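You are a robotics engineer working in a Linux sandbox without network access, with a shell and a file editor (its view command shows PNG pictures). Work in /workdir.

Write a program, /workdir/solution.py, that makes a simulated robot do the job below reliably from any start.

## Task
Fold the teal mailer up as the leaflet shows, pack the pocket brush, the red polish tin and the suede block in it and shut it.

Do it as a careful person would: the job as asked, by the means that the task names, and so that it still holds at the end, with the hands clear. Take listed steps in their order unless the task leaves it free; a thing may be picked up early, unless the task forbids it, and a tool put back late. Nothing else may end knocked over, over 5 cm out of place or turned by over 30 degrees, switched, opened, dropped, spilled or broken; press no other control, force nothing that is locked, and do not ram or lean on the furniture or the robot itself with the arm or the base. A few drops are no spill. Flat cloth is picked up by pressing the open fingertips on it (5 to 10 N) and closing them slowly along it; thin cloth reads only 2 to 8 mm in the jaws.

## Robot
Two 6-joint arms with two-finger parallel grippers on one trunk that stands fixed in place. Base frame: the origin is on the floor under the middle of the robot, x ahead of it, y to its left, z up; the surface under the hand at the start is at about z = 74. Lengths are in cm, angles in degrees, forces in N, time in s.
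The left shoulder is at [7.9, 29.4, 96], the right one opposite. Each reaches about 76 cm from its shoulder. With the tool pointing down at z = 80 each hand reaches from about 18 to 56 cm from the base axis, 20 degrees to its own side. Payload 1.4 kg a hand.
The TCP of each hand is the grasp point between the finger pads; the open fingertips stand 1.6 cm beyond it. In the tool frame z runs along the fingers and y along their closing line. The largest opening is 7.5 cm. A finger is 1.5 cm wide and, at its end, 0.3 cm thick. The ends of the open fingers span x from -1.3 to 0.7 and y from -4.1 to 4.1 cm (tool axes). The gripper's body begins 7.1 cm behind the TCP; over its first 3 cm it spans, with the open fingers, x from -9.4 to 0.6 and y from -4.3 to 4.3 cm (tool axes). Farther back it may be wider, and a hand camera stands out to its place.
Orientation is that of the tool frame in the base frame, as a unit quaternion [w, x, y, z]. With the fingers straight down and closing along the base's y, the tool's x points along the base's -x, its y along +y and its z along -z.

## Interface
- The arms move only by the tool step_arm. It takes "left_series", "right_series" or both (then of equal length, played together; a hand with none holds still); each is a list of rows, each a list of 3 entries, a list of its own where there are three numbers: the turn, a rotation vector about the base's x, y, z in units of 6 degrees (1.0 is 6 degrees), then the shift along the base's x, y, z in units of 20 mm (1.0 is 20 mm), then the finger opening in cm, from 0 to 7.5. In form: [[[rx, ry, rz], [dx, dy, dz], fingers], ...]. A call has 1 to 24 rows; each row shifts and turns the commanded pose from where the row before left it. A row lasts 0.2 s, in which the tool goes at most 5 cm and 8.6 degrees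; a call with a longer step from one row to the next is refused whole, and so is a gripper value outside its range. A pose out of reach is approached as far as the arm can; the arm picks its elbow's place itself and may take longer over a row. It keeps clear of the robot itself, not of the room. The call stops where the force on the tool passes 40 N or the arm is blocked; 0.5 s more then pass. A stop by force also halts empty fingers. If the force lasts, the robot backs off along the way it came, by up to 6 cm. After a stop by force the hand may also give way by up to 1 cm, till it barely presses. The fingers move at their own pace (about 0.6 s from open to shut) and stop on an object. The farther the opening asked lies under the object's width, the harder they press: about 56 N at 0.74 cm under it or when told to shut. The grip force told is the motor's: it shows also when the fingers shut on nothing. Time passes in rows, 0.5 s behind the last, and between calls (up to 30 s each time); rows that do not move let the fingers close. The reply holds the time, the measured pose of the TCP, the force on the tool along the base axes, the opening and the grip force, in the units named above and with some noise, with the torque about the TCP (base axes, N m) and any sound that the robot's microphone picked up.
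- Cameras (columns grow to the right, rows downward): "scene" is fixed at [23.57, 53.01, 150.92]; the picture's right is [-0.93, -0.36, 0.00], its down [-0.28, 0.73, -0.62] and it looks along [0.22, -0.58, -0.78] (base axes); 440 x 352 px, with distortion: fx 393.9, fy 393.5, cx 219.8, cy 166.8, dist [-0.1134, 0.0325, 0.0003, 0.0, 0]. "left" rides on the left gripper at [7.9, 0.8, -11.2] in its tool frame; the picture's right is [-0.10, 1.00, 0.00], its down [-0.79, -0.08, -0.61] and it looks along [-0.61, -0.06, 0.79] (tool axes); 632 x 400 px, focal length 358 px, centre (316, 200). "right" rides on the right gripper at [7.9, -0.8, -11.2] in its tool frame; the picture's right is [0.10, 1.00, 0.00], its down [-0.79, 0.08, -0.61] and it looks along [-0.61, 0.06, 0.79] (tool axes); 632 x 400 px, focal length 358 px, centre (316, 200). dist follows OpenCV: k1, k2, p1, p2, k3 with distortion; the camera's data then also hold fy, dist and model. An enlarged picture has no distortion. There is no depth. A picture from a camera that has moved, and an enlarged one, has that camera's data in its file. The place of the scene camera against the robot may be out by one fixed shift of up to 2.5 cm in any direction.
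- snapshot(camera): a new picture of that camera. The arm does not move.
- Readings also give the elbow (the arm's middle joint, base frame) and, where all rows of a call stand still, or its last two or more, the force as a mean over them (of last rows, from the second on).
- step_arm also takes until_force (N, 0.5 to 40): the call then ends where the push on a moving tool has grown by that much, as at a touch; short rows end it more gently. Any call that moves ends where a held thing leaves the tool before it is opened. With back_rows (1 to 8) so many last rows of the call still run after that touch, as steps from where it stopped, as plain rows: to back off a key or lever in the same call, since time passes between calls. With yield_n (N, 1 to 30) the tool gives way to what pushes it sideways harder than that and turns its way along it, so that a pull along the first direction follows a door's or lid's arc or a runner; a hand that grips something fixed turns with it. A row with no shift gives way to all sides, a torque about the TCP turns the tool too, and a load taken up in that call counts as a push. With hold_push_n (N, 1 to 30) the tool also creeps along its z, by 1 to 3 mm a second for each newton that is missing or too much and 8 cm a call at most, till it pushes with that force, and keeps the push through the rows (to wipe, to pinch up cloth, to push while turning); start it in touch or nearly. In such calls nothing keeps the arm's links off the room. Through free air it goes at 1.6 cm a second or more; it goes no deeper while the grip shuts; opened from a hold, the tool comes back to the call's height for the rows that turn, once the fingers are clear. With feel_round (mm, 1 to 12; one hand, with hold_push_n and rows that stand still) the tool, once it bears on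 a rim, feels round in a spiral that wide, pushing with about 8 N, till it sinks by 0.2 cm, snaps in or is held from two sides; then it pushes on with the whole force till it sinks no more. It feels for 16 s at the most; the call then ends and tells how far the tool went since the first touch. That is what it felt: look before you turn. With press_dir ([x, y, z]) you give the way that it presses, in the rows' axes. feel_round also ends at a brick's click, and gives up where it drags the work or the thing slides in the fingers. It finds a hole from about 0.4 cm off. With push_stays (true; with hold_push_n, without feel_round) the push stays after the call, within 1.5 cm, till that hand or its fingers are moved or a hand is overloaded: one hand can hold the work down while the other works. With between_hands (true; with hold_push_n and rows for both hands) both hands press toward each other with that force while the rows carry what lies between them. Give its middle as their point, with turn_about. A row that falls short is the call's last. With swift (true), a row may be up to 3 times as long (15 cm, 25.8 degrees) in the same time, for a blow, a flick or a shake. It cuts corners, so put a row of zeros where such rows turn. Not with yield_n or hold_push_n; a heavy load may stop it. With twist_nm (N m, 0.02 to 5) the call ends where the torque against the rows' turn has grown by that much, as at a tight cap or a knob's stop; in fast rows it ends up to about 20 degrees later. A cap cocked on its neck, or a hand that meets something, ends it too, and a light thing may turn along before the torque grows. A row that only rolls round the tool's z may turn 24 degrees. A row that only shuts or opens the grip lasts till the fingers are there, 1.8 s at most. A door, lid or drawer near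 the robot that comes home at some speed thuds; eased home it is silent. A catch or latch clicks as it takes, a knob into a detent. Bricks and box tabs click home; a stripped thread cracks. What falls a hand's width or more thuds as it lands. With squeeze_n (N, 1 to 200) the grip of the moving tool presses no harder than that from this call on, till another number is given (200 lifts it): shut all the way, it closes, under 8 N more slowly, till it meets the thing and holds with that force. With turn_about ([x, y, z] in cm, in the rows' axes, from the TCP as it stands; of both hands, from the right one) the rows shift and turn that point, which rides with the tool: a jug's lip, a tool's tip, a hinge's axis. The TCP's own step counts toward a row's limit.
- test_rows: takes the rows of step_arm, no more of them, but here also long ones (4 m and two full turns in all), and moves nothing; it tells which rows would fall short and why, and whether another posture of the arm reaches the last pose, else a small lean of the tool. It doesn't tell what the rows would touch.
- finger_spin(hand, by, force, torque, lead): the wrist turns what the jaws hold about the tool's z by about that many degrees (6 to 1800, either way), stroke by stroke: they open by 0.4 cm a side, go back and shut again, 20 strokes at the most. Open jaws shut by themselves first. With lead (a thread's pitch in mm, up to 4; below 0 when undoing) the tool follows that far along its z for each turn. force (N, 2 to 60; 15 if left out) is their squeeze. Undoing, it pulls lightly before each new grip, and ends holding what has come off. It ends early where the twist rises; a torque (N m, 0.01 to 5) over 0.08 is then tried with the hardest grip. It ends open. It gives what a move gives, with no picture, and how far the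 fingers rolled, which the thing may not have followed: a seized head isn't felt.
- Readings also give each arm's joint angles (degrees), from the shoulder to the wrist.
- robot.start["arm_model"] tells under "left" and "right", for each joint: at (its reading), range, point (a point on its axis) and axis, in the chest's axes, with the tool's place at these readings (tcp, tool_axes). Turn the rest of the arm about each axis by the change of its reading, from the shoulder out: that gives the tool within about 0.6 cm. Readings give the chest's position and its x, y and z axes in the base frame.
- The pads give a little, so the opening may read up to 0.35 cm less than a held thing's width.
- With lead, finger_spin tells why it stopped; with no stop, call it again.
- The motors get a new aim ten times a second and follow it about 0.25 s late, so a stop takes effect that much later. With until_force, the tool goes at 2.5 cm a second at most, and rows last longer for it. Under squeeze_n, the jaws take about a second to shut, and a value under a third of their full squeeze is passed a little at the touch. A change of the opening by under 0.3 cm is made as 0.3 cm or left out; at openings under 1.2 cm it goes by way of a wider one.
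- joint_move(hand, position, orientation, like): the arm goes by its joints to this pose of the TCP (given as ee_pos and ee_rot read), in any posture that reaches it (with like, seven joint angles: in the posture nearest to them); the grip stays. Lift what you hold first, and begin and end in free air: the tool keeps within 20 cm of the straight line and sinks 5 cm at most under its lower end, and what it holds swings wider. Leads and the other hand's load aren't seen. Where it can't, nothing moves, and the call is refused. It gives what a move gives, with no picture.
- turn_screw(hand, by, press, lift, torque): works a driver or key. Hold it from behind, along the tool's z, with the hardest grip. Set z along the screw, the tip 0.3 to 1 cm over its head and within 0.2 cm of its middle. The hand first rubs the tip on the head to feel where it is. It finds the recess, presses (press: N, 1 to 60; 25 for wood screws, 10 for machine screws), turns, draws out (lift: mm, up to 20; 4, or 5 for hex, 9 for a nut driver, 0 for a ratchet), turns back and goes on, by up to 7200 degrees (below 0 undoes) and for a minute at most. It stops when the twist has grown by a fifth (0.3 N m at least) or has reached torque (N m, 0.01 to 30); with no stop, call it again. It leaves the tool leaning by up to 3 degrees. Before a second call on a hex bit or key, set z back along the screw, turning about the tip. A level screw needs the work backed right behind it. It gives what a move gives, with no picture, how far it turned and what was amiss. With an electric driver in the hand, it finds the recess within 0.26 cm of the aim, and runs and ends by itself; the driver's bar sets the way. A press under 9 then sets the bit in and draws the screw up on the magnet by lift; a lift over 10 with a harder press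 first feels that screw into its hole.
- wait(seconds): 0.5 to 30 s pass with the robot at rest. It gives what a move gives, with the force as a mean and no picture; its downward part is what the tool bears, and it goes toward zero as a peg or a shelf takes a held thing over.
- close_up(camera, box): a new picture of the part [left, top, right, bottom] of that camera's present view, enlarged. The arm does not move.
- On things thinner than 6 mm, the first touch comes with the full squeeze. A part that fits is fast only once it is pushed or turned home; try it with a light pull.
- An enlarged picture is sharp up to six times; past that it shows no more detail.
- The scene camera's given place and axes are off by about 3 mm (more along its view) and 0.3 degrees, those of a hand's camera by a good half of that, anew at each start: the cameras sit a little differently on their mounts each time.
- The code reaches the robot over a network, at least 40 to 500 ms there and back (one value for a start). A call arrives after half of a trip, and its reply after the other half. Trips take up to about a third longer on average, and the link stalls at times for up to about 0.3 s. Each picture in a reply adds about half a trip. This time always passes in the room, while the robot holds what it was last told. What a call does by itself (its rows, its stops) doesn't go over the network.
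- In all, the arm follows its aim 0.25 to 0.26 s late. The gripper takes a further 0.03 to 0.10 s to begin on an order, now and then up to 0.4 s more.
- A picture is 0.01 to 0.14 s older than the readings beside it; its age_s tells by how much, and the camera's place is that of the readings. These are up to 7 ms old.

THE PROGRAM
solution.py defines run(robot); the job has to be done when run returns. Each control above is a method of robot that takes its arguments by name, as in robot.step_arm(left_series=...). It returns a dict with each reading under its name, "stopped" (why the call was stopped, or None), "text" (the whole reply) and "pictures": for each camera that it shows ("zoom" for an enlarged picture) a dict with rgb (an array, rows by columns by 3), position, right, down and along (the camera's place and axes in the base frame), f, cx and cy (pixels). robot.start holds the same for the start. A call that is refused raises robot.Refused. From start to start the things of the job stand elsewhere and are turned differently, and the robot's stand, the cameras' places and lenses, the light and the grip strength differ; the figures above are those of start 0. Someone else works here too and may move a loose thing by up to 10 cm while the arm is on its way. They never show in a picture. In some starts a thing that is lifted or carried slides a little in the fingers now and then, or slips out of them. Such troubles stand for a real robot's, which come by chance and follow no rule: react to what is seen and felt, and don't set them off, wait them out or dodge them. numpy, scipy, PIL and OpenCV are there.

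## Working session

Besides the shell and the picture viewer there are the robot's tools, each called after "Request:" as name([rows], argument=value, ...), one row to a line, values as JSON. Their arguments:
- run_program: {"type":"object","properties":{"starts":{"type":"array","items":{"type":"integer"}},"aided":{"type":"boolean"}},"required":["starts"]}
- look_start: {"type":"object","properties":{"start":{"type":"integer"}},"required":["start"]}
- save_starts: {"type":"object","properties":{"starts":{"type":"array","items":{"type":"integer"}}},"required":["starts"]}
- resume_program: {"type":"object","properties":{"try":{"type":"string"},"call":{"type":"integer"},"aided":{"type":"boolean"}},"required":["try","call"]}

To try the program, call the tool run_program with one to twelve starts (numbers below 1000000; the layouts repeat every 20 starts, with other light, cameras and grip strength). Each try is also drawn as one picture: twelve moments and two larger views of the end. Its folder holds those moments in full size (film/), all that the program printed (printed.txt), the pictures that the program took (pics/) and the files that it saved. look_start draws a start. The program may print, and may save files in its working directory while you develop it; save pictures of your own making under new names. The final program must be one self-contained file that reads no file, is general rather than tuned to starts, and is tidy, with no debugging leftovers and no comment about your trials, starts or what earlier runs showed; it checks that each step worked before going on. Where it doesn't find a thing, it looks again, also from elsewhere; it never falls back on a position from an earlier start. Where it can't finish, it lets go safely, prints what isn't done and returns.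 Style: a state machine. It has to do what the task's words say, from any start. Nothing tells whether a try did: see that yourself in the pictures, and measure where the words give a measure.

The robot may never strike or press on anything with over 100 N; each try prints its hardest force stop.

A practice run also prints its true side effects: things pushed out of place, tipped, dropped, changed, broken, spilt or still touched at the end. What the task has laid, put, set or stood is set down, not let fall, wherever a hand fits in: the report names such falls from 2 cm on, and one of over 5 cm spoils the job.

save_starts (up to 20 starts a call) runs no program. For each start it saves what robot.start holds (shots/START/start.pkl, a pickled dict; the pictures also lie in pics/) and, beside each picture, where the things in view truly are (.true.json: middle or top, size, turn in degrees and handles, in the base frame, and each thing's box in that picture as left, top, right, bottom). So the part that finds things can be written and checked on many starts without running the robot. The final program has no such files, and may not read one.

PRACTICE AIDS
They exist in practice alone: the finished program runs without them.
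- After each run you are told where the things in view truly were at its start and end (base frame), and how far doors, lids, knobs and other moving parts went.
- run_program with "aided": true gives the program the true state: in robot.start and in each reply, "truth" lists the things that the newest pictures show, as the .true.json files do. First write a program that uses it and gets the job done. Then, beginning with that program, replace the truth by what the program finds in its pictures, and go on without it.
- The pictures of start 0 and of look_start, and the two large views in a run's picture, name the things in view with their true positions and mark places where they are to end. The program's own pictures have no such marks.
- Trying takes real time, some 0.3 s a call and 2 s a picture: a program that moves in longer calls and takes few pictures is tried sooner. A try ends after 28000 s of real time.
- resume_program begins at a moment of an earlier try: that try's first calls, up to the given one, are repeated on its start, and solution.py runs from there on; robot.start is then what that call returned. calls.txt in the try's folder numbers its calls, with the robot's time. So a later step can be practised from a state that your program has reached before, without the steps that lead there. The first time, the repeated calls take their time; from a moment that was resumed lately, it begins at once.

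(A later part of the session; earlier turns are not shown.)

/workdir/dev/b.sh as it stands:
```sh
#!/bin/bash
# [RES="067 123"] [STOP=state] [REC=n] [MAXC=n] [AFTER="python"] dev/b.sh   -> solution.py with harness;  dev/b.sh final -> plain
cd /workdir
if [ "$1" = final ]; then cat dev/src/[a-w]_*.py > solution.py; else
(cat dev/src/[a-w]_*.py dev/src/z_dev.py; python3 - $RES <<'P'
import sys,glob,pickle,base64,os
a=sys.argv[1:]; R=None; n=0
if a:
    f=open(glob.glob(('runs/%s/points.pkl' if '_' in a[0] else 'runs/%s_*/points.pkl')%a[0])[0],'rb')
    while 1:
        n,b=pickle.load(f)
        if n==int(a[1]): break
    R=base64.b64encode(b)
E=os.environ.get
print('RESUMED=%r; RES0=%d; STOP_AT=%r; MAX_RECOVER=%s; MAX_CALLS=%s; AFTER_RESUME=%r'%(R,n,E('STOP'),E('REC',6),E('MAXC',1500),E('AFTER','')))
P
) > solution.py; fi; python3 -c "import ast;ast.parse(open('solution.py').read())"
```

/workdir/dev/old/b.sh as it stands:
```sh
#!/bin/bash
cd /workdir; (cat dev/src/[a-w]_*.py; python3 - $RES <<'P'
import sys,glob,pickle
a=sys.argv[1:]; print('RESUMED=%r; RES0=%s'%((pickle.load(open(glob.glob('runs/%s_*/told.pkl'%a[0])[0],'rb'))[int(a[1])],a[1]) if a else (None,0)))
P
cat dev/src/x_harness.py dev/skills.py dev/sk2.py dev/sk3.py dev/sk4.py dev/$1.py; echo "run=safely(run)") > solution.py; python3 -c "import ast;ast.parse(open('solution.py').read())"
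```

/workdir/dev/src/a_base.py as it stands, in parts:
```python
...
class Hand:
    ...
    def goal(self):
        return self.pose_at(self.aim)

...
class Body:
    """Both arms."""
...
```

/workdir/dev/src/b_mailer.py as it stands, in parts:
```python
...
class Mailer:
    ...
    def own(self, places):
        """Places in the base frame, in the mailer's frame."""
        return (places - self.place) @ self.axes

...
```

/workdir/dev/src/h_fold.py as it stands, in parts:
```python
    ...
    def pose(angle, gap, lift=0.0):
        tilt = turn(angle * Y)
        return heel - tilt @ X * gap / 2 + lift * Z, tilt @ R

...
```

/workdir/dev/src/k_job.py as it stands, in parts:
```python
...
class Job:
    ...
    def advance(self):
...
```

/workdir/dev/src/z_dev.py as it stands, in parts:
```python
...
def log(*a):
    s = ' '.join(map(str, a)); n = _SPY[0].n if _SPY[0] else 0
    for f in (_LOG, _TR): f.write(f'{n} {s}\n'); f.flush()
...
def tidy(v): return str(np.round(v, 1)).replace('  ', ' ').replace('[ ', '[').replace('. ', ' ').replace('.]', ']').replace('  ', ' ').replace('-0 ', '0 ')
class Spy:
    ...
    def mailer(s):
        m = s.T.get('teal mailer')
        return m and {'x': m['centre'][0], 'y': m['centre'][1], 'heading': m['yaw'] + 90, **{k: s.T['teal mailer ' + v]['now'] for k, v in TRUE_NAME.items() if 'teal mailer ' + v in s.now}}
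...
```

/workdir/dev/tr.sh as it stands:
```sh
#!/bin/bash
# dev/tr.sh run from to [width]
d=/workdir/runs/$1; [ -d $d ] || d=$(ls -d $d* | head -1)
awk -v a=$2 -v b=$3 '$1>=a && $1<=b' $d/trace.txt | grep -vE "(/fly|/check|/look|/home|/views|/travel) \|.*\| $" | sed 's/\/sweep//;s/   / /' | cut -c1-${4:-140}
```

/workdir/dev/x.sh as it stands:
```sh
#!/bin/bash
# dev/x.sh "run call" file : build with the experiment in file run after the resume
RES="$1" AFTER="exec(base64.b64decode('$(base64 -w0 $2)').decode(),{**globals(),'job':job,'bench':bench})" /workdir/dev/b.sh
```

```bash
cd /workdir && cat dev/src/h_fold.py
```

```text
# ---------------------------------------------------------------- front and back wall

BOX_PLACE = Mailer({'x': 43.0, 'y': 0.0, 'heading': 0.0})
BACK_CREASE, FRONT_CREASE = vec(4.85, 0, 0.1), vec(-4.85, 0, CARD / 2)
WALL = 5.16


def lift_off(bench, hand):
    bench.back_off(hand, 10, rise=1.0)


def press_down(bench, hand, spot, R, force):
    """Holds the blank down with a fingertip."""
    spot = spot + (CARD + lowest_corner(R)) * Z
    bench.fly(hand, spot - 10 * R[:, 2], R, 0)
    bench.take_hold(hand, 'floor', lift_off)
    bench.go(hand, Stop(spot + 0.5 * Z))
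    bench.go(hand, Stop(spot, push=-force * Z), PAUSE, pace=0.5)


def claw_front(bench, hand, top=25):
    """Lifts the front wall's edge off the table: one finger bears on the floor while the other claws at the edge."""
    side = bench.lid_side
    span, heel = WALL + 0.9, vec(-3.95, -2.5 * side, CARD)
    R, down = pointing(-Z, side * Y), -19 * Z
    toward_heel = np.sign(R[:, 1] @ X)

    def pose(angle, gap, lift=0.0):
        tilt = turn(angle * Y)
        return heel - tilt @ X * gap / 2 + lift * Z, tilt @ R

    bench.fly(hand, pose(-1.3, span + 0.7, 8)[0], R, span + 0.7)
    hand.finger = toward_heel * (span + 0.7) * 0.15
    bench.go(hand, *(Stop(*pose(-1.3, span + 0.7, lift)) for lift in (1.8, 1.1, 0.6, 0.3)),
             Stop(*pose(-1.3, span + 0.7), push=down), pace=1.5)
    bench.go(hand, Stop(*pose(-1.3, span), span - 0.8), PAUSE, PAUSE, PAUSE, pace=0.1, squeeze_n=12)
    hand.finger = toward_heel * span / 2
    bench.go(hand, *(Stop(*pose(angle, span - 0.1), span - 1) for angle in np.linspace(-1.3, top, 5)[1:]), pace=1)
    bench.go(hand, Stop(*pose(top, OPEN), OPEN, -3 * Z), Stop(*pose(0.8 * top, OPEN, 1.5), push=NO_PUSH),
             Stop(*pose(0, OPEN, 8.5)), pace=1.5, squeeze_n=FULL_SQUEEZE)
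    bench.expect({'front': max(9, bench.mailer['front'])})


def loosen_front(bench):
    hand = bench.hands[-bench.lid_side]
    bench.home(bench.other(hand))
    claw_front(bench, hand)


def loosen_back(bench):
    """Bends the back crease by lifting the front end; with the floor pressed down again, the lid then stands up."""
    side = bench.lid_side
    holder, lifter = bench.hands[side], bench.hands[-side]
    blade, b = slanted(-X, 55, side * Y), -2.5 * side
    press_down(bench, holder, 7 * X, slanted(X, 40, side * Y), 14)
    edge = vec(-4.85 - WALL, b, -0.05)
    bench.fly(lifter, edge - 1.3 * X + 2 * Z - 5 * blade[:, 2], blade, 0)
    bench.go(lifter, Stop(edge - 1.3 * X + 1.2 * Z), Stop(edge - 1.3 * X), pace=1)
    bench.go(lifter, Stop(edge + 0.7 * X), pace=0.6)
    arc = Arc(BACK_CREASE + b * Y, -X, Z, ramp([0, 15, 35], [14.1, 13.7, 12.8]), blade, 0.25)
    bench.sweep(lifter, arc, (0, 15, 30, 52, 76), ramp([0, 15, 30], [4, 20, 12]))
    bench.go(lifter, *arc.stops(76, 20, step=15), Stop(vec(-12, b, 4.5)), Stop(vec(-13, b, 13)))
    bench.release(holder)
    bench.expect({'back': 30})
    hold_floor(bench, lifter)


def hold_floor(bench, hand):
    """Holds the floor down from over the front wall, with the hand low enough for the lid to come over it."""
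    foot = slanted(-X, 60, bench.lid_side * Y)

    def slide_out(bench, hand):
        bench.go(hand, Stop(push=NO_PUSH), Stop(vec(-4.8, 0, 1.2)), Stop(vec(-4.8, 0, 1.2) - 12 * foot[:, 2]))

    if not bench.holds_by(hand, 'floor'):
        bench.fly(hand, vec(-5, 0, 12), foot, 0)
        bench.take_hold(hand, 'floor', slide_out)
        bench.go(hand, Stop(vec(-2.5, 0, 8)), Stop(vec(-3.3, 0, 4)), Stop(vec(-3.8, 0, 0.7)), pace=1)
        bench.go(hand, Stop(vec(-3.8, 0, 0.45), push=-10 * Z))


def lid_end_height(mailer):
    return mailer.points(np.array([list(PANELS).index('tuck')]), vec(24, 0, 0)[None])[0, 2] - TABLE


def raise_back(bench):
    """Folds the back wall far over, so that it springs back to upright."""
    side, start = bench.lid_side, bench.mailer['back']
    lifter, holder = bench.hands[side], bench.hands[-side]
    blade = slanted(X, 55, side * Y)
    arc = Arc(BACK_CREASE, X, Z, ramp([0, 45, 57, 72, 95], [17, 17, 12, 8, 4.5]), blade, 0.25)
    hold_floor(bench, holder)
    if start < 40:
        height = min(2.0, lid_end_height(bench.mailer) - 1.8)
        bench.fly(lifter, vec(26, 0, height + 1), blade, 0)
        bench.go(lifter, Stop(vec(21.5, 0, height)))
        angles = [10, 45, 57, 72, 95, 115, 139]
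    else:
        bench.fly(lifter, arc.place(start - 25), blade, 0)
        angles = [start - 25] + [angle for angle in (57, 72, 95, 115, 139) if angle > start - 15]
    bench.expect({'back': 100})
    bench.sweep(lifter, arc, angles, ramp([25, 65], [0, 11]), gain=0.3, most=11)
    bench.go(lifter, Stop(push=vec(-1.5, 0, -3)))
    bench.release(holder)
    try:
        for first, last in ((139, 150), (150, 158), (158, 167)):
            bench.go(lifter, *arc.stops(first, last, ramp([135, 142, 150, 160, 167], [12, 18, 50, 95, 120]),
                                        ramp([135, 148, 160], [1.2, 3.5, 4]), step=4), pace=1.5)
    except Halted:
        pass
    back = arc._replace(radius=4.3)
    bench.go(lifter, *back.stops(160, 70, step=18), Stop(vec(10, 0, 5)), Stop(vec(14, 0, 7)))
    bench.expect({'back': 92, 'lid': 4, part(LEFT, 'back ear'): -42, part(RIGHT, 'back ear'): -42})


def on_front(angle, height, b):
    return FRONT_CREASE + vec(-height * cos(angle), b, height * sin(angle))


def astray(mailer):
    """How far the floor lies from the place where the box is worked on."""
    return np.abs(BOX_PLACE.points()[CARD_PANEL == 0] - mailer.points()[CARD_PANEL == 0]).max()


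def carry(bench, hand, goal):
    """Slides the mailer, which the hand holds, to the goal."""
    held, (place, R) = bench.holds[hand], hand.goal
    place, R = held.mailer.axes.T @ (place - held.mailer.place), held.mailer.axes.T @ R
    steps = steps_to(bench.mailer, goal)
    way = on_the_way(held.mailer, steps, 7)[1:]
    bench.body.play({hand: hand.line([Stop(mailer.at(place), mailer.axes @ R) for mailer in way], 2, 7.5)})
    bench.holds[hand], bench.mailer = held._replace(mailer=way[-1]), bench.mailer.moved(steps)


def raise_front(bench):
    """Pinches the front wall, stands it up and swings the mailer round by it, its front to the robot."""
    side, start = bench.lid_side, bench.mailer['front']
    hand, b, gap = bench.hands[-side], -3 * side, 2.5

    def pinch(angle, height=3.7):
        return on_front(angle, height, b), slanted(-X, 90 - angle, side * Y)

    def slip_off(bench, hand):
        bench.go(hand, Stop(*pinch(70), push=NO_PUSH), Stop(*pinch(60), 3), PAUSE, PAUSE, Stop(*pinch(60, 10)),
                 squeeze_n=FULL_SQUEEZE)

    bench.home(bench.other(hand))
    if start < 25:
        start, R, up = 29, pinch(29)[1], vec(sin(29), 0, cos(29))
        lower_tip = [vec(a, b, z) + gap / 2 * up for a, z in ((-11.5, 2), (-11.5, 1.2), (-11.3, 0.05), (-8.9, 0.05))]
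        bench.fly(hand, lower_tip[0] - 4 * R[:, 2], R, gap)
        bench.go(hand, Stop(lower_tip[1]), Stop(lower_tip[2]), pace=1)
        bench.go(hand, Stop(lower_tip[3]), pace=0.6)
        bench.go(hand, Stop(on_front(20, 3.8, b) + 0.5 * up, opening=1.2), Stop(*pinch(29), 0), PAUSE, PAUSE, PAUSE,
                 squeeze_n=40)
    else:
        start = max(start, 40)
        bench.fly(hand, *pinch(start, 10), 3.5)
        bench.go(hand, Stop(*pinch(start)), Stop(opening=0), *[PAUSE] * 4, squeeze_n=40)
    bench.take_hold(hand, 'front edge', slip_off)
    bench.go(hand, *(Stop(*pinch(angle), push=-3 * Z) for angle in np.linspace(start, 103, 11)[1:]),
             Stop(*pinch(90), push=NO_PUSH))
    bench.expect({'front': 90})
    carry(bench, hand, BOX_PLACE.but({'heading': 15 * side}))
    bench.release(hand)
    bench.expect({'front': 52})


def front_grip(hand, angle, height=1.1):
    return (on_front(angle, height, 3.1 * hand.side),
            turn((angle - 90) * Y) @ leaning(0, 34 * hand.side, hand.side * Y))


def tilt_front(bench, hand, first, last):
    bench.go(hand, *(Stop(*front_grip(hand, angle), push=-12 * Z) for angle in np.linspace(first, last, 5)[1:]), PAUSE)
    bench.expect({'front': last})


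def hold_front(bench, hand):
    """Holds the mailer down by the foot of its front wall, with that wall upright and square to the robot."""
    def slip_off(bench, hand):
        rest = 85 if bench.locked else 68
        place, R = front_grip(hand, rest)
        bench.go(hand, Stop(push=-3 * Z), Stop(place, R, push=NO_PUSH), Stop(opening=1.5), PAUSE,
                 Stop(place - R[:, 2], opening=3.2), PAUSE, Stop(place - 8 * R[:, 2]), squeeze_n=FULL_SQUEEZE)
        bench.expect({'front': 90 if bench.locked else 55})

    if bench.holds_by(hand, 'front'):
        return
    if bench.holds:
        free_hands(bench)
        bench.look(hand, {'front': (30, 95)})
    start = np.clip(bench.mailer['front'] + 5, 55, 90)
    bench.fly(hand, *front_grip(hand, start, 9), 3.6)
    bench.take_hold(hand, 'front', slip_off)
    bench.go(hand, Stop(*front_grip(hand, start, 2.7)))
    bench.go(hand, Stop(opening=1.5), Stop(*front_grip(hand, start, 1.2)), Stop(opening=0), PAUSE, PAUSE, PAUSE,
             pace=0.6, squeeze_n=25)
    bench.go(hand, *(Stop(*front_grip(hand, angle), push=-3 * Z) for angle in np.linspace(start, 90, 5)[1:]))
    bench.expect({'front': 90})
    if astray(bench.mailer) > 1:
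        bench.go(hand, Stop(push=NO_PUSH))
        carry(bench, hand, BOX_PLACE)
    bench.go(hand, Stop(push=-12 * Z), PAUSE)
    bench.look(bench.other(hand))


def free_hands(bench):
    for hand in list(bench.holds):
        bench.release(hand)
        bench.home(hand)


# ---------------------------------------------------------------- ears and side walls

SIDE_WALL = ('outer', 'top', 'inner')
WALL_JAWS = leaning(-31, 0, -X)
BACK_SET = 87.5  # a side wall passes both the wing and the back ear while the back wall stands so


def wall_grip(hand, lean=46):
    return vec(0.2, 7.84 * hand.side, 2.6), leaning(-lean, 0, -X)


def grip_wall(bench, hand, place, R):
    def slip_off(bench, hand):
        bench.go(hand, Stop(push=NO_PUSH), Stop(opening=2.5), PAUSE, PAUSE, Stop(place - 7 * R[:, 2]),
                 squeeze_n=FULL_SQUEEZE)

    free_hands(bench)
    bench.fly(hand, place - 6 * R[:, 2], R, 3)
    bench.take_hold(hand, 'wall', slip_off)
    bench.go(hand, Stop(place), Stop(opening=0), PAUSE, PAUSE, PAUSE, squeeze_n=20)
    if hand.gap < 0.3:
        raise Setback(f'the {hand.name} wall is not between the fingers')


def hold_wall(bench, hand):
    """Holds the mailer down by the finished side wall on the hand's side."""
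    if not bench.holds_by(hand, 'wall'):
        grip_wall(bench, hand, *wall_grip(hand))
        bench.go(hand, Stop(push=-11 * Z), PAUSE)
        bench.look(bench.other(hand))


def fetch_box(bench):
    """Slides the box back to its place by a finished side wall."""
    def room(option):
        hand, (place, R) = option
        angles = [hand.joints_for(mailer.at(place - back * R[:, 2]), mailer.axes @ R)
                  for mailer in (bench.mailer, BOX_PLACE) for back in (0, 6)]
        return min(-np.inf if q is None else min(joint_room(q), *bench.rooms(hand, q, 3, [NO_POINTS] * 3)[[3, 5]])
                   for q in angles)

    hand, grip = max(((hand, wall_grip(hand, lean)) for hand in bench.hands.values() for lean in (46, 33, 20)
                      if part(hand.side, 'outer') in bench.locked), key=room)
    grip_wall(bench, hand, *grip)
    carry(bench, hand, BOX_PLACE)
    free_hands(bench)


def hold_for(bench, side):
    """Has the other hand hold the mailer for work on this side."""
    (hold_wall if part(-side, 'outer') in bench.locked else hold_front)(bench, bench.hands[-side])


def push_ear(bench, hand, wall, R, angles, moment):
    side, inward = hand.side, X if wall == 'front' else -X
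    arc = Arc(vec(0, 7.84 * side, 1.6) - 4.85 * inward, side * Y, inward, 3.3, R, 0.4)
    behind = arc.place(angles[0]) - 1.5 * arc.outward(angles[0] + 90) - inward * (angles[0] < -45)
    bench.fly(hand, behind + 5 * side * Y + 3 * Z, value_at(angles[0], R), 0)
    bench.go(hand, Stop(behind), Stop(arc.place(angles[0])))
    bench.sweep(hand, arc, angles, moment, gain=0.3, most=4)
    rest = min(angles[-1], 165) / 2
    bench.go(hand, *arc.stops(angles[-1], rest - 15, step=20), Stop(arc.place(rest - 15) + 3 * side * Y + 2 * Z))
    bench.expect({part(side, f'{wall} ear'): rest})


def fold_ear(bench, side, wall):
    """Folds an ear far over, so that it springs back to nearly square."""
    def blade(angle):
        out = level(side * np.interp(angle, [0, 90, 168], [100, 85, 80]))
        return slanted(out, 45, out)

    def under_wing(angle):
        """Behind the mailer the wrist leans forward, away from the leaflet."""
        return leaning(np.interp(angle, [-20, 30], [-16, 0]), side * np.interp(angle, [-60, 0], [45, 55]), -X)

    hand, now = bench.hands[side], bench.mailer[part(side, f'{wall} ear')]
    if wall == 'front':
        push_ear(bench, hand, wall, blade, (min(now - 30, 20), 45, 90, 157), ramp([-10, 10, 40], [0, 4, 3.5]))
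        return
    if now < 40:
        push_ear(bench, hand, wall, under_wing, (min(now, 0) - 30, 0, 50, 105), ramp([-50, -20, 40], [0, 4, 3.5]))
    push_ear(bench, hand, wall, turn(-30 * Y) @ leaning(0, 47 * side, -X) @ turn(90 * side * Z), (20, 90, 171),
             ramp([45, 75], [0, 3.5]))


def roll_wall(bench, side):
    """Stands the outer wall up and rolls the inner wall over the ears and down inside."""
    def at(b, z, a=0.0):
        return vec(a, b * side, z)

    hand, holder = bench.hands[side], bench.hands[-side]
    by_front = bench.holds_by(holder, 'front')
    blade = slanted(side * Y, 55, -X)
    flat = bench.mailer[part(side, 'outer')] < 20
    stiff = flat and bench.mailer[part(side, 'top')] + bench.mailer[part(side, 'inner')] < 18
    arc = Arc(at(8.08, 0.1), side * Y, Z, 7.1 if stiff else 4.5, blade, 0.0)
    if flat:
        grip, R = front_grip(holder, 90) if by_front else wall_grip(holder)
        lift, roll = (1.0, 3) if by_front else (0.6, 4)
        bench.fly(hand, at(21, 2, -1.5) - 5 * blade[:, 2], blade, 0)
        bench.go(hand, Stop(at(20.5, 1.5, -1.5)), Stop(at(20.2, 0.3, -1.5)), pace=1.5)
        bench.go(holder, Stop(push=NO_PUSH), Stop(grip + lift * Z, turn(roll * side * X) @ R), PAUSE, pace=0.3)
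        bench.go(hand, Stop(at(17.9, 0.3, -1.5)), Stop(at(17.6, 1.7, -1) if stiff else at(12.4, 0.35)), pace=1)
        bench.go(holder, Stop(grip, R), Stop(push=-12 * Z), pace=0.3)
    else:
        bench.fly(hand, arc.place(12) + 6 * side * Y + Z, blade, 0)
        bench.go(hand, Stop(arc.place(12)))
    if by_front:
        tilt_front(bench, holder, 90, 78)
    if stiff:
        bench.go(hand, Stop(at(16.8, 2.6), push=at(-1.5, 1.5)), Stop(at(15.6, 2.3), push=at(-2.5, 1)),
                 Stop(at(14.9, 2.2), push=at(-2.5, 1.5)), pace=0.7)
    bench.expect({part(side, 'outer'): 90})
    bench.sweep(hand, arc, (17 if stiff else 8, 40, 70, 90), ramp([20, 40, 70], [14, 10, 10]), most=12)
    if by_front:
        tilt_front(bench, holder, 78, 91)

    inner_finger = np.sign(WALL_JAWS[:, 1] @ at(-1, 0))

    def tip(b, z, gap, push=NO_PUSH, R=WALL_JAWS):
        return Stop(at(b, z, -0.3) - inner_finger * gap / 2 * R[:, 1], R, gap, push)

    bench.go(hand, tip(9.5, 7.6, 0, R=leaning(-15, 35 * side, -X)), tip(10.8, 8.5, 0), tip(10.8, 8.5, OPEN), PAUSE,
             pace=1)
    hand.finger = inner_finger * OPEN / 2
    bench.go(hand, tip(8, 8.8, OPEN, at(-2, 0)), tip(5.8, 8.2, OPEN, at(-2, -1)), PAUSE, tip(4.3, 6.2, OPEN, at(-1, -2)),
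             PAUSE, tip(4.5, 4, OPEN, at(0, -2.3)), PAUSE, tip(5.1, 2.4, OPEN, at(1, -2)), PAUSE, pace=1)
    hand.finger = 0.0
    bench.expect({part(side, name): 90 for name in (*SIDE_WALL, 'front ear', 'back ear')})
    bench.go(hand, Stop(at(8.2, 2, -0.3), opening=5, push=-Z), PAUSE, squeeze_n=10)


def set_back_wall(bench, side, angle):
    """Brings the back wall to the angle with the fingers round a wing; its crease's friction then holds it."""
    (crease, up, _), out, hand = lid_axes(bench.mailer.but({'back': angle})), side * Y, bench.hands[side]
    spot = crease + 5.6 * up + 10.2 * out
    beside = spot + 5 * out + 2 * Z
    bench.fly(hand, beside, pointing(-out * sin(52) - Z * cos(52), Z), OPEN)
    bench.go(hand, Stop(spot), *(stop for gap in (4, 1.3, 0.5) for stop in (Stop(opening=gap), PAUSE, PAUSE)), PAUSE)
    bench.go(hand, Stop(opening=3), PAUSE, PAUSE, Stop(beside))
    bench.expect({'back': BACK_SET})


def straddle_wall(bench, side):
    """Stands up a wall that is rolled but has sprung out, and brings the fingers down on both sides of it."""
    def outer_tip(b, z, gap, lean, push=NO_PUSH):
        R = turn(-lean * side * X) @ WALL_JAWS
        outward = R[:, 1] * np.sign(R[1, 1] * side)
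        return Stop(vec(-0.3, b * side, z) - gap / 2 * outward, R, gap, push)

    hand = bench.hands[side]
    bench.fly(hand, *outer_tip(18, 6, 6.5, 35)[:3])
    bench.go(hand, outer_tip(13, 2.6, 6.5, 35), outer_tip(8.4, 3.2, 6.5, 35, -2 * side * Y), PAUSE,
             outer_tip(8.3, 3, 4.8, 15, -2 * side * Y), outer_tip(8.3, 2, 4.2, 0, -side * Y), PAUSE, pace=1, squeeze_n=10)
    bench.expect({part(side, name): 90 for name in SIDE_WALL})


def lock_wall(bench, side):
    """Squeezes the rolled wall at its foot, drags its tab down into the slot and presses on its top till it clicks."""
    def at(b, z):
        return vec(-0.3, b * side, z)

    hand, jaws = bench.hands[side], WALL_JAWS
    bench.go(hand, Stop(at(7.1, 1.4), None, 2.6, NO_PUSH), PAUSE, PAUSE, Stop(at(7.5, 1.3), opening=1.2), PAUSE, PAUSE,
             Stop(at(7.85, 1.3), opening=0), PAUSE, PAUSE, PAUSE, squeeze_n=10)
    for squeeze in (18, 28, 40, 52):
        if hand.gap > 0.85:
            bench.go(hand, PAUSE, PAUSE, PAUSE, squeeze_n=squeeze)
    closed = 0.4 < hand.gap <= 0.85
    if closed:
        bench.go(hand, PAUSE, PAUSE, Stop(push=-12 * Z), PAUSE, squeeze_n=8)
        bench.go(hand, Stop(push=-8 * Z), PAUSE, PAUSE, squeeze_n=4)
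    bench.go(hand, Stop(push=NO_PUSH), Stop(opening=2.5 if closed else OPEN), PAUSE, PAUSE,
             Stop(at(7.85, 2.2) - 7 * jaws[:, 2]), squeeze_n=FULL_SQUEEZE)
    if closed:
        top = at(7.84, 5.3 + lowest_corner(jaws))
        bench.go(hand, Stop(top + 2 * Z, opening=0), PAUSE, PAUSE, Stop(top + 0.4 * Z))
        bench.go(hand, Stop(top, push=-14 * Z), PAUSE, Stop(push=NO_PUSH), Stop(top + 4 * Z), pace=0.8)
```

```bash
cd /workdir && grep STATE runs/092_start52/log.txt | awk '$1>230 && $1<300' | cut -c1-60; RES="092_start52 267" AFTER="job.back_aim=88" STOP=pack_things dev/b.sh && echo ok
```

```text
235 STATE fold_ears t=424 
259 STATE fold_ears t=479 
267 STATE fold_ears t=496 
267 STATE lock_side_walls t=496 
271 STATE lock_side_walls t=509 
296 STATE fold_ears t=560 
296 STATE lock_side_walls t=560 
ok
```

```bash
cd /workdir && dev/tr.sh 092_start42 470 560 170
```

```text
470 fold_tuck:6 |l e[-0.4 0.6 -1.4] F[1 -1 -3] g0.0 | T=125
471 fold_tuck:6 |l e[-0.4 0.6 -1 ] F[1 0 -0] g0.0 | T=129
472 fold_tuck:7 |l e[0.1 0 -0.4] F[-2 2 3] g0.0 | M[45.2 0 0.1 -4 0 ] L=-2 T=53 brush[46 4.9 75.2 -7 0 ] tin[45.7 0.5 75.1 231 0 ] block[45.2 -4.5 75.1 -3 0 ]
476  saw fold_flaps:19/check [45.4 -0.4 356 ] d[0.2 -0.4 0 ] T=49(53) m84/0.79 1.1s
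476 STATE fold_flaps t=964 
477 slip_off:1 |r e[-0.2 0 -0.2] F[0 0 -0] g6.2 | M[45.4 0 0.1 -2 0 ] L=0 RW=104 tin[46 0.6 75.1 233 0 ] block[45.7 -4.5 75.1 -1 0 ]
478 slip_off:3 |r e[-0.2 0.1 -0.3] F[-1 -2 2] g6.2 | 
483  saw fold_flaps:19/check [45.6 -0.4 357.7] d[0.2 -0.4 -0.3] L=2(0) RW=103(104) m104/0.88 0.5s
483 STATE fold_flaps t=979 
483 STATE shut t=979 
483 STATE set_wings t=979 
487  saw set_wings:6/check [45.6 -0.3 357.2] d[0.2 -0.3 -0.8] RW=103(104) m108/0.96 0.2s
490 spread_wing:6 |r e[-0.2 -0.2 -0.2] F[2 0 -1] g0.0 | 
491 spread_wing:7 |r e[-0.1 -0.1 -0.2] F[-2 0 1] g0.0 | RW=99
492 spread_wing:8 |r e[0 0.1 0.1] F[-1 0 2] g0.0 | 
492 STATE set_wings t=999 
497  saw set_wings:6/check [45.6 -0.3 357.3] d[0.2 -0.3 -0.7] RW=98(99) m110/0.95 0.2s
497 STATE shut t=1008 
497 STATE set_wings t=1008 
502  saw set_wings:6/check [45.6 -0.6 357.4] d[0.2 -0.6 -0.6] LW=88(89) m118/0.92 0.2s
502 STATE shut t=1017 
505 shut_lid:26 |l e[-0.3 0.1 -0.7] F[-2 1 6] g3.5 | T=80
506 shut_lid:28 |l e[-1.1 1.3 -2.3] F[-2 0 0] g3.1 | M[48.2 0.2 0.1 -5 0 ] L=85 T=62 brush[48.3 5 75.2 -11 0 ] tin[47.4 0.7 75.1 228 0 ] block[46.7 -4.3 75.1 -4 0 ]
507 shut_lid:31 |l e[-1 1.3 -1.7] F[0 0 -3] g3.4 | F=92 L=87 T=56
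508 shut_lid:32 |l e[-0.4 0.6 -1 ] F[-1 0 2] g5.0 | L=85
509 shut_lid:35 |l e[-0.1 0.4 -0.9] F[-1 1 4] g5.0 | 
510 shut_lid:36 |l e[0 0.2 0.4] F[0 -2 -6] g5.0 | L=87 T=47
511 shut_lid:37 |l e[0 0.2 0.3] F[0 -1 -9] g5.0 | T=42
512 shut_lid:39 |l e[-0.2 0.1 -0.5] F[-1 1 6] g5.0 | L=54 T=53
513 shut:12/check |l e[0 0.1 -0.3] F[-1 0 3] g7.5 | M[49.7 0.4 0.1 -3 0 ] brush[49.4 5.2 75.2 -9 0 ] tin[48.5 0.9 75.1 229 0 ] block[48.1 -4.2 75.1 -3 0 ]
516  saw shut:12/check [49.9 0 356.6] d[0.2 -0.4 -0.4] L=53(53) T=51(54) RW=90(99) m81/0.94 0.9s
516 STATE shut t=1050 
518 shut_lid:26 |l e[-0.1 0.1 -0.4] F[0 0 0] g4.0 | T=59
520 shut_lid:28 |l e[-2.1 1.6 -3.4] F[0 0 -0] g3.0 | M[53.8 -0.5 0.1 -21 0 ] L=70 T=72 brush[54.9 4.3 75.2 -27 0 ] tin[52.5 0.4 75.1 212 0 ] block[50.7 -4.4 75.1 -21 0 ]
521 shut_lid:31 |l e[-2.3 1.6 -3.4] F[0 0 0] g3.5 | L=53 T=68
522 shut_lid:32 |l e[-0.9 0.4 -1.2] F[-1 1 4] g5.0 | M[55 -0.7 0.1 -17 0 ] L=46 T=73 brush[55.9 4.1 75.2 -23 0 ] tin[53.7 0.1 75.1 216 0 ] block[52.2 -4.8 75.1 -18 0 ]
523 shut_lid:35 |l e[-0.6 0.3 -1 ] F[0 1 6] g5.0 | M[55.6 -0.8 0.1 -16 0 ] brush[56.3 4 75.2 -22 0 ] tin[54.2 0 75.1 217 0 ] block[52.8 -5 75.1 -16 0 ]
524 shut_lid:36 |l e[-0.8 0.3 -1.4] F[0 1 4] g5.0 | L=56 T=78
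525 shut_lid:37 |l e[-1.1 0.6 -2.1] F[0 1 1] g5.0 | L=58
526 shut_lid:39 |l e[-0.3 0.2 -0.3] F[-2 3 14] g5.0 | L=46 T=68
530  saw shut:12/check [56 -1.3 344.1] d[0.4 -0.5 0.1] L=44(46) T=67(68) RW=91(99) m72/0.81 1.5s
530 STATE shut t=1081 
530 STATE set_wings t=1081 
534  saw set_wings:6/check [56.1 -1.4 343.7] d[0.5 -0.6 -0.3] RW=107(99) m96/0.88 0.2s
537 spread_wing:6 |r e[-0.2 0 0 ] F[2 0 -2] g0.0 | 
538 spread_wing:7 |r e[-0.1 -0.1 0 ] F[-1 0 0] g0.0 | RW=92
539 spread_wing:8 |r e[-0.2 -0.2 -0.3] F[-1 0 4] g0.0 | 
539 STATE set_wings t=1104 
543  saw set_wings:6/check [56.1 -1.5 343.8] d[0.4 -0.6 -0.2] RW=107(92) m90/0.89 0.2s
545 spread_wing:6 |r e[0 0 0.1] F[1 0 -1] g0.0 | 
546 spread_wing:7 |r e[0 -0.2 0.2] F[-1 0 -0] g0.0 | RW=88 block[53 -5.1 75.1 -16 0 ]
547 spread_wing:8 |r e[0.1 -0.2 -0.1] F[-2 0 3] g0.0 | 
547 STATE set_wings t=1116 
551  saw set_wings:6/check [56.1 -1.5 343.9] d[0.4 -0.6 -1.1] RW=104(88) m86/0.85 0.2s
553 spread_wing:6 |r e[0.1 0 0.1] F[1 0 1] g0.0 | 
554 spread_wing:7 |r e[0 -0.1 0.1] F[-1 0 1] g0.0 | M[55.6 -1.1 0.1 -15 0 ] brush[56.3 3.7 75.2 -21 0 ] tin[54.2 -0.3 75.1 218 0 ] block[52.9 -5.3 75.1 -16 0 ]
555 spread_wing:8 |r e[0 -0.2 -0.3] F[-2 0 5] g0.0 | 
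555 STATE set_wings t=1127 
559  saw set_wings:6/check [56 -1.7 344.2] d[0.4 -0.6 -0.8] RW=104(88) m86/0.85 0.7s
```

Request:
resume_program(try="092_start52", call=267, aided=true)

```text
start 52: the program ran to its end; ended at 637 s after 66 calls; force stops 0; side effects: care box left side is still touched; care box left inner is still touched; picture: runs/094_start52/film.png
truly, at the start (base frame, cm): teal mailer middle [27.0, 1.5, 74.1], turned -78.0 degrees; pocket brush middle [47.6, 36.6, 75.0], turned 73.0 degrees; teal mailer inside top [27.4, 1.6, 74.2], turned -78.0 degrees; red polish tin middle [34.4, -26.0, 74.9], turned 99.0 degrees; suede block middle [57.8, -7.2, 74.9], turned 106.0 degrees; teal mailer right wall top middle [29.9, -11.7, 74.1], turned to -0.0 degrees (shut 90.0, open 0.0); teal mailer right inner wall middle [30.5, -14.4, 74.1], turned to -0.0 degrees (shut 90.0, open 0.0); teal mailer right outer wall middle [29.3, -8.9, 74.1], turned to -0.0 degrees (shut 90.0, open 0.0); teal mailer left back ear middle [32.1, 12.7, 74.1], turned to 0.0 degrees (shut 90.0, open 0.0); teal mailer left lid wing middle [39.7, 13.6, 74.1], turned to 0.0 degrees (shut 90.0, open 0.0); teal mailer right back ear middle [36.2, -6.7, 74.1], turned to 0.0 degrees (shut 90.0, open 0.0); teal mailer right front ear middle [22.0, -9.7, 74.1], turned to -0.0 degrees (shut 90.0, open 0.0); teal mailer left wall top middle [24.2, 14.7, 74.1], turned to -0.0 degrees (shut 90.0, open 0.0); teal mailer left inner wall middle [23.6, 17.4, 74.1], turned to -0.0 degrees (shut 90.0, open 0.0); teal mailer left outer wall middle [24.8, 12.0, 74.1], turned to -0.0 degrees (shut 90.0, open 0.0); teal mailer right lid wing middle [43.5, -4.3, 74.1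], turned to 0.0 degrees (shut 90.0, open 0.0)
truly, at the end (base frame, cm): teal mailer middle [43.3, 1.6, 74.1], turned -93.0 degrees; pocket brush middle [46.7, 38.4, 75.0], turned 91.0 degrees; teal mailer inside top [43.7, 1.6, 74.2], turned -93.0 degrees; red polish tin middle [35.5, -39.7, 74.9], turned 178.0 degrees; suede block middle [61.2, -21.4, 74.9], turned 91.0 degrees; teal mailer left inner wall middle [43.7, 9.2, 76.8], turned to 90.1 degrees (shut 90.0, open 0.0); teal mailer left wall top middle [43.7, 9.4, 79.3], turned to 90.5 degrees (shut 90.0, open 0.0); teal mailer left front ear middle [40.9, 9.6, 76.6], turned to 89.6 degrees (shut 90.0, open 0.0); teal mailer left back ear middle [46.5, 9.3, 76.6], turned to 89.6 degrees (shut 90.0, open 0.0); teal mailer left lid wing middle [48.6, 10.5, 84.2], turned to 1.4 degrees (shut 90.0, open 0.0); teal mailer front wall middle [38.4, 1.8, 76.7], turned to 89.4 degrees (shut 90.0, open 0.0); teal mailer back wall middle [48.2, 1.4, 76.7], turned to 89.1 degrees (shut 90.0, open 0.0); teal mailer lid middle [48.2, 1.4, 84.0], turned to 1.4 degrees (shut 90.0, open 0.0); teal mailer right inner wall middle [42.9, -6.0, 76.7], turned to 83.8 degrees (shut 90.0, open 0.0); teal mailer right wall top middle [42.9, -6.3, 79.3], turned to 95.4 degrees (shut 90.0, open 0.0); teal mailer right front ear middle [40.1, -6.1, 76.6], turned to 89.4 degrees (shut 90.0, open 0.0)
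truly, parts that move: teal mailer right wall top turns from 90 (shut) to 0 (open) degrees: -0 at the start, -0.1 to 103.5 on the way, 95.4 at the end; teal mailer right inner wall turns from 90 (shut) to 0 (open) degrees: -0 at the start, -0 to 106.5 on the way, 83.8 at the end; teal mailer right outer wall turns from 90 (shut) to 0 (open) degrees: -0 at the start, -0 to 90.5 on the way, 89.5 at the end; teal mailer left back ear turns from 90 (shut) to 0 (open) degrees: 0 at the start, -57.7 to 172 on the way, 89.6 at the end; teal mailer left lid wing turns from 90 (shut) to 0 (open) degrees: 0 at the start, 0 to 2.7 on the way, 1.4 at the end; teal mailer right back ear turns from 90 (shut) to 0 (open) degrees: 0 at the start, -57.8 to 171.3 on the way, 89.4 at the end; teal mailer right front ear turns from 90 (shut) to 0 (open) degrees: -0 at the start, -0 to 169.1 on the way, 89.4 at the end; teal mailer left wall top turns from 90 (shut) to 0 (open) degrees: -0 at the start, -0.5 to 103.1 on the way, 90.5 at the end
```

```bash
cd /workdir && d=$(ls -d runs/* | tail -1); echo $d; grep -vE "STATE" $d/log.txt | cut -c1-200 | tail -30; for s in 35 37 39 46 47 48 50 51; do echo == $s; grep -E "shut_lid" runs/092_start$s/trace.txt | grep -v "/fly" | cut -c1-100 | sed 's/brush.*//' | head -4;  grep -E "set_wings:6" runs/092_start$s/log.txt | sed 's/.*\] //' | tr '\n' ' '; echo; done
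```

```text
runs/094_start52
269  saw lock_side_walls:12/check [44 0.1 -2 ] d[0.6 -0.6 0 ] LFE=87(85) LBE=92(88) m59/0.98 0.2s
276  saw lock_side_walls:16/check [43.8 0 -2.1] d[0.4 -0.8 -0.1] B=87(87) LFE=87(85) LBE=90(88) m64/0.98 0.2s
297 NOTE {'heard': 'click'}
301  saw roll_and_lock:8/check [44.2 1 -3.7] d[0.6 -0.6 -0.7]  m102/0.98 0.0s
308  saw hold_wall:5/look [43.8 1.4 -3.2] d[0.6 0.1 -0.2]  m71/0.95 0.0s
310  saw lock_side_walls:12/check [43.8 1 -3.7] d[0.6 -0.3 -0.7] RFE=81(84) RBE=94(87) m68/0.92 0.2s
329 NOTE {'heard': 'click'}
333  saw roll_and_lock:8/check [43.8 1.2 -3.1] d[0.5 -0.4 -0.1] RT=90(95) RI=90(84) m105/0.77 0.2s
== 35
621   shut_lid:26 |l e[-0.3 0.2 0.3] F[1 0 -0] g3.7 | T=66
622   shut_lid:28 |l e[-1.5 0.6 -1.5] F[3 0 -4] g3.1 | M[43.2 0.1 0.1 -3 0 ] B=91 L=77 T=110 
623   shut_lid:31 |l e[-1.1 0.5 -0.9] F[3 -1 -6] g3.4 | L=80 T=108
624   shut_lid:32 |l e[-0.4 0.7 -0.3] F[-1 0 0] g5.0 | M[42.6 0.5 0.1 -3 0 ] L=75 T=100 
RW=103(104) m120/0.99 0.2s RW=98(99) m120/0.96 0.2s LW=88(89) RT=90(94) RI=90(85) m122/0.87 0.2s 
== 37
548   shut_lid:26 |l e[0.3 -0.1 -0.1] F[0 -1 -1] g3.9 | T=80
549   shut_lid:28 |l e[-0.7 0.6 -1.7] F[-2 1 1] g3.0 | B=92 L=78 T=127 tin[44.8 0.6 75.1 1 0 ]
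550   shut_lid:31 |l e[-0.5 0.6 -0.8] F[1 -1 -5] g3.4 | T=123
551   shut_lid:32 |l e[0.3 0.5 -0.4] F[-1 -1 -2] g5.0 | M[42.8 -0.1 0.1 0 0 ] L=74 T=104 
RW=103(104) m101/0.86 0.2s RW=102(102) m103/0.83 0.6s RW=96(96) m105/0.86 0.2s LW=94(95) m118/0.85 0.2s 
== 39
520   shut_lid:26 |l e[0.1 0.2 -0.1] F[0 -1 -0] g3.9 | T=79
521   shut_lid:28 |l e[-0.7 0.7 -1.8] F[-4 2 3] g3.0 | B=92 L=79 T=127
522   shut_lid:31 |l e[-0.4 0.6 -0.9] F[-1 0 -2] g3.4 | T=123
523   shut_lid:32 |l e[0.4 0.6 -0.4] F[-1 -1 -0] g5.0 | M[42.3 -0.7 0.1 -4 0 ] L=72 T=105 
RW=103(104) m116/0.89 0.2s RW=98(98) m117/0.91 0.2s LW=89(89) RT=90(95) RI=90(85) m106/0.90 0.2s 
== 46
558   shut_lid:26 |l e[0.1 0 0.1] F[0 0 -0] g3.8 | T=74
559   shut_lid:28 |l e[-1.1 0.7 -1.7] F[-2 1 1] g3.1 | M[43.1 -0.2 0.1 -2 0 ] B=92 L=77 T=119 
560   shut_lid:31 |l e[-0.5 0.7 -0.7] F[1 0 -4] g3.5 | 
561   shut_lid:32 |l e[0.3 0.7 -0.3] F[-1 -1 0] g5.0 | M[42.4 -0.1 0.1 -2 0 ] L=72 T=102 
RW=103(104) m112/0.91 0.2s RW=93(94) m116/0.92 0.2s LW=87(88) m131/0.88 0.2s 
== 47
548   shut_lid:26 |l e[0 0 0.1] F[0 0 1] g3.8 | T=75
549   shut_lid:28 |l e[-1 0.6 -1.7] F[-1 1 -1] g3.1 | M[44.3 0.1 0.1 -2 0 ] B=92 L=78 T=118 
550   shut_lid:31 |l e[-0.7 0.5 -1 ] F[1 0 -4] g3.4 | L=80 T=113
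551   shut_lid:32 |l e[0.3 0.5 -0.5] F[-2 0 1] g5.0 | M[44 0 0.1 -3 0 ] L=76 T=100 
RW=103(104) m114/0.90 0.2s RW=102(103) m116/0.92 0.2s RW=98(99) m115/0.90 0.2s LW=87(88) RT=90(97) RI=90(82) m120/0.83 0.7s 
== 48
521   shut_lid:26 |l e[-0.2 -0.4 -0.3] F[1 -1 -1] g3.8 | L=-1 T=84
522   shut_lid:28 |l e[-0.8 0.3 -1.8] F[0 1 -0] g3.1 | B=92 L=77 T=123 
523   shut_lid:31 |l e[-0.7 0.3 -1.2] F[-1 1 -1] g3.4 | M[44.4 0 0.1 -1 0 ] L=82 T=117
524   shut_lid:32 |l e[0.3 0.4 -0.6] F[-1 0 1] g5.0 | M[43.9 0.1 0.1 0 0 ] L=75 T=101 
LT=90(94) RW=103(104) m122/0.96 0.2s LT=90(94) RW=97(97) m122/0.98 0.2s LW=88(90) RT=90(94) RI=90(85) m140/0.95 0.2s 
== 50
547   shut_lid:26 |l e[0 -0.2 -0.2] F[1 -1 -2] g3.8 | L=-1 T=73
548   shut_lid:28 |l e[-1.2 0.5 -1.9] F[1 0 -3] g3.1 | M[43.8 0.3 0.1 -1 0 ] B=91 L=79 T=114 
549   shut_lid:31 |l e[-1 0.5 -1 ] F[3 -1 -5] g3.4 | T=110
550   shut_lid:32 |l e[-0.2 0.4 -0.4] F[0 -1 -2] g5.0 | M[43.2 0.5 0.1 -2 0 ] L=74 T=101 
LT=90(95) LI=90(84) RW=103(104) m120/0.98 0.2s LT=90(95) LI=90(84) RW=98(98) m122/0.97 0.2s LW=89(90) RT=90(96) RI=90(83) m136/0.93 0.2s 
== 51
536   shut_lid:26 |l e[-0.1 0 -0.4] F[0 0 1] g3.8 | T=86
537   shut_lid:28 |l e[-1 0.6 -1.9] F[-1 1 -0] g3.1 | L=78 T=123
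538   shut_lid:31 |l e[-0.6 0.5 -0.9] F[0 0 -3] g3.4 | 
539   shut_lid:32 |l e[0.4 0.5 -0.4] F[-2 0 0] g5.0 | M[45.2 -0.7 0.1 0 0 ] L=71 T=105 
RW=103(104) m114/0.93 0.2s RW=96(98) m114/0.92 0.2s LW=90(91) m134/0.91 0.2s 
```

```bash
cd /workdir && cat > /tmp/a1.py <<'E'
_play = Body.play
def fine(self, ways, **o):
    (h, way), = ways.items()
    import sys
    f = sys._getframe(1)
    names = []
    while f: names.append(f.f_code.co_name); f = f.f_back
    if 'shut_lid' in names and 'travel' not in names and len(way) > 14:
        for i in range(0, len(way), 2):
            _play(self, {h: way[i:i+2]}, **o)
            log('   goal', tidy(bench.mailer.own(h.goal[0])), 'pose', tidy(bench.mailer.own(h.pose[0])))
    else: _play(self, ways, **o)
Body.play = fine
job.back_aim = 88
job.advance()
job.state = None
E
dev/x.sh "092_start42 502" /tmp/a1.py
```

```text
(no output)
```

Request:
resume_program(try="092_start42", call=502, aided=true)

```text
start 42: the program ran to its end; ended at 1060 s after 24 calls; force stops 0; side effects: none; picture: runs/095_start42/film.png
truly, at the start (base frame, cm): teal mailer middle [27.7, 1.3, 74.1], turned -120.0 degrees; pocket brush middle [59.6, 28.2, 75.0], turned -168.0 degrees; teal mailer inside top [28.0, 1.1, 74.2], turned -120.0 degrees; red polish tin middle [56.0, -24.0, 74.9], turned 126.0 degrees; suede block middle [38.0, -26.0, 74.9], turned -173.0 degrees; teal mailer right back ear middle [29.0, -11.0, 74.1], turned to 0.0 degrees (shut 90.0, open 0.0); teal mailer left outer wall middle [33.0, 10.5, 74.1], turned to -0.0 degrees (shut 90.0, open 0.0); teal mailer left wall top middle [34.4, 13.0, 74.1], turned to -0.0 degrees (shut 90.0, open 0.0); teal mailer right lid wing middle [36.0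, -14.1, 74.1], turned to 0.0 degrees (shut 90.0, open 0.0); teal mailer left front ear middle [26.3, 13.5, 74.1], turned to -0.0 degrees (shut 90.0, open 0.0); teal mailer left inner wall middle [35.8, 15.4, 74.1], turned to -0.0 degrees (shut 90.0, open 0.0); teal mailer left back ear middle [38.9, 6.2, 74.1], turned to 0.0 degrees (shut 90.0, open 0.0); teal mailer right outer wall middle [22.3, -8.0, 74.1], turned to -0.0 degrees (shut 90.0, open 0.0); teal mailer right wall top middle [20.9, -10.5, 74.1], turned to -0.0 degrees (shut 90.0, open 0.0); teal mailer back wall middle [34.1, -2.5, 74.1], turned to -0.0 degrees (shut 90.0, open 0.0); teal mailer right inner wall middle [19.5, -12.8, 74.1], turned to -0.0 degrees (shut 90.0, open 0.0)
truly, at the end (base frame, cm): teal mailer middle [47.3, 0.1, 74.1], turned -99.0 degrees; pocket brush middle [48.4, 4.7, 75.2], turned -100.0 degrees; red polish tin middle [47.0, 0.5, 75.1], turned 139.0 degrees; suede block middle [46.5, -4.6, 75.1], turned -94.0 degrees; teal mailer tuck flap middle [42.2, 0.9, 84.1], turned to 53.3 degrees (shut 90.0, open 0.0); teal mailer left lid wing middle [48.1, 7.3, 80.6], turned to 89.4 degrees (shut 90.0, open 0.0); teal mailer left wall top middle [48.5, 7.8, 79.3], turned to 93.2 degrees (shut 90.0, open 0.0); teal mailer lid middle [48.1, -0.1, 82.0], turned to 53.5 degrees (shut 90.0, open 0.0); teal mailer left outer wall middle [48.6, 8.1, 76.7], turned to 89.5 degrees (shut 90.0, open 0.0); teal mailer front wall middle [42.5, 0.9, 76.7], turned to 90.8 degrees (shut 90.0, open 0.0); teal mailer right lid wing middle [45.8, -6.7, 80.6], turned to 99.3 degrees (shut 90.0, open 0.0); teal mailer back wall middle [52.0, -0.7, 76.7], turned to 91.2 degrees (shut 90.0, open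 0.0); teal mailer right wall top middle [46.0, -7.7, 79.3], turned to 89.9 degrees (shut 90.0, open 0.0); teal mailer right outer wall middle [45.9, -7.9, 76.7], turned to 89.5 degrees (shut 90.0, open 0.0); leaflet middle [72.9, -12.0, 87.3], turned -90.0 degrees
truly, parts that move: teal mailer right back ear turns from 90 (shut) to 0 (open) degrees: 0 at the start, -46.4 to 170.8 on the way, 89.4 at the end; teal mailer left outer wall turns from 90 (shut) to 0 (open) degrees: -0 at the start, -0 to 90.5 on the way, 89.5 at the end; teal mailer left wall top turns from 90 (shut) to 0 (open) degrees: -0 at the start, -0.1 to 102.9 on the way, 93.2 at the end; teal mailer right lid wing turns from 90 (shut) to 0 (open) degrees: 0 at the start, 0 to 172 on the way, 99.3 at the end; teal mailer left front ear turns from 90 (shut) to 0 (open) degrees: -0 at the start, -0 to 169.3 on the way, 89.4 at the end; teal mailer left inner wall turns from 90 (shut) to 0 (open) degrees: -0 at the start, -0 to 106.9 on the way, 86 at the end; teal mailer left back ear turns from 90 (shut) to 0 (open) degrees: 0 at the start, -46.3 to 172 on the way, 89.4 at the end; teal mailer right outer wall turns from 90 (shut) to 0 (open) degrees: -0 at the start, -0 to 90.5 on the way, 89.5 at the end
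```

```bash
cd /workdir && d=$(ls -d runs/* | tail -1); echo $d; cat $d/trace.txt | sed 's/brush.*//;s/tin\[.*//;s/block\[.*//' | cut -c1-130
```

```text
runs/095_start42
503   fine:10 |r e[-0.1 -0.1 0.1] F[0 0 -1] g7.5 | M[45.4 0 0.1 -2 0 ] LO=90 LT=93 LI=86 LFE=89 LW=89 RO=90 RT=90 RI=89 RFE=89 RBE
504   fine:10 |l e[-0.3 0.2 -0.5] F[-4 2 9] g3.5 | B=90 T=53 LBE=89
505   fine:10 |l e[-0.4 0.2 -0.6] F[-3 2 8] g3.5 | T=82
506   fine:8 |l e[-0.2 0.2 -0.4] F[-2 1 3] g4.0 | L=2 T=102
506    goal [4.4 0 15.7] pose [4.2 0.2 15.2]
507   fine:8 |l e[-0.4 0.2 0 ] F[-1 1 0] g2.9 | F=90 L=4 T=115
507    goal [4 0 14.6] pose [3.6 0.2 14.5]
508   fine:8 |l e[-1.3 0.3 -0.2] F[1 0 -3] g2.9 | M[45.5 0 0.8 -2 9 ] L=30 
508    goal [3.5 0 13.5] pose [2.2 0.3 13.3]
509   fine:8 |l e[-1.7 0.5 -1.2] F[1 0 -2] g2.4 | M[47.1 0.1 0.1 -9 0 ] L=32 T=112 
509    goal [3 0 13.3] pose [1.3 0.5 12.1]
510   fine:8 |l e[-1.6 0.7 -2 ] F[0 0 -0] g2.4 | L=43 T=115
510    goal [2 0 12.9] pose [0.4 0.7 10.9]
511   fine:8 |l e[-1.4 0.7 -2.3] F[0 1 0] g2.4 | L=51 T=112
511    goal [0.9 0 12.2] pose [-0.6 0.7 10 ]
512   fine:8 |l e[-1.1 0.7 -2.3] F[-2 1 1] g2.4 | L=56
512    goal [0.2 0 11.6] pose [-1 0.7 9.3]
513   fine:8 |l e[-1 0.9 -2 ] F[-1 0 -0] g2.7 | L=60 T=100
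513    goal [-0.6 0 10.7] pose [-1.6 0.9 8.7]
514   fine:8 |l e[-1.4 1.1 -2.5] F[-2 1 2] g3.1 | L=74 T=73
514    goal [-1.3 0 9.4] pose [-2.7 1.1 7 ]
515   fine:8 |l e[-1.4 1.3 -2.4] F[-1 1 0] g3.1 | L=82 T=68
515    goal [-1.8 0 8.2] pose [-3.1 1.3 5.8]
516   fine:8 |l e[-1.3 1.3 -2.3] F[-1 1 -0] g3.1 | L=85 T=62
516    goal [-1.9 0 7.6] pose [-3.2 1.3 5.2]
517   fine:10 |l e[-1 1.2 -1.7] F[0 -1 -4] g3.4 | F=92 L=87 T=59
518   fine:10 |l e[-0.4 0.6 -1 ] F[-1 1 3] g5.0 | M[47.3 0.1 0.1 -9 0 ] L=84 
519   fine:10 |l e[0 0.5 -0.9] F[-1 1 4] g5.0 | 
520   fine:10 |l e[0.2 0.2 0.4] F[0 -1 -5] g5.0 | L=87 T=48
521   fine:10 |l e[0.1 0.2 0.3] F[-1 -1 -8] g5.0 | T=43
522   fine:10 |l e[-0.1 0 -0.4] F[0 1 4] g5.0 | L=54 T=53
523   fine:10 |l e[0 0 -0.4] F[-1 0 3] g7.5 | 
525   fine:10 |l e[-0.2 0.1 -0.4] F[-1 1 6] g7.5 | 
526  saw shut:12/check [47.5 -0.3 350.3] d[0.2 -0.4 -0.7] L=53(54) T=50(53) RW=90(99) m93/0.94 0.4s
526 DONE t=1059 {'X': 47, 'Y': 0, 'H': -9, 'F': 91, 'B': 91, 'L': 54, 'T': 53, 'LO': 90, 'LT': 93, 'LI': 86, 'LFE': 89, 'LBE': 89,
```

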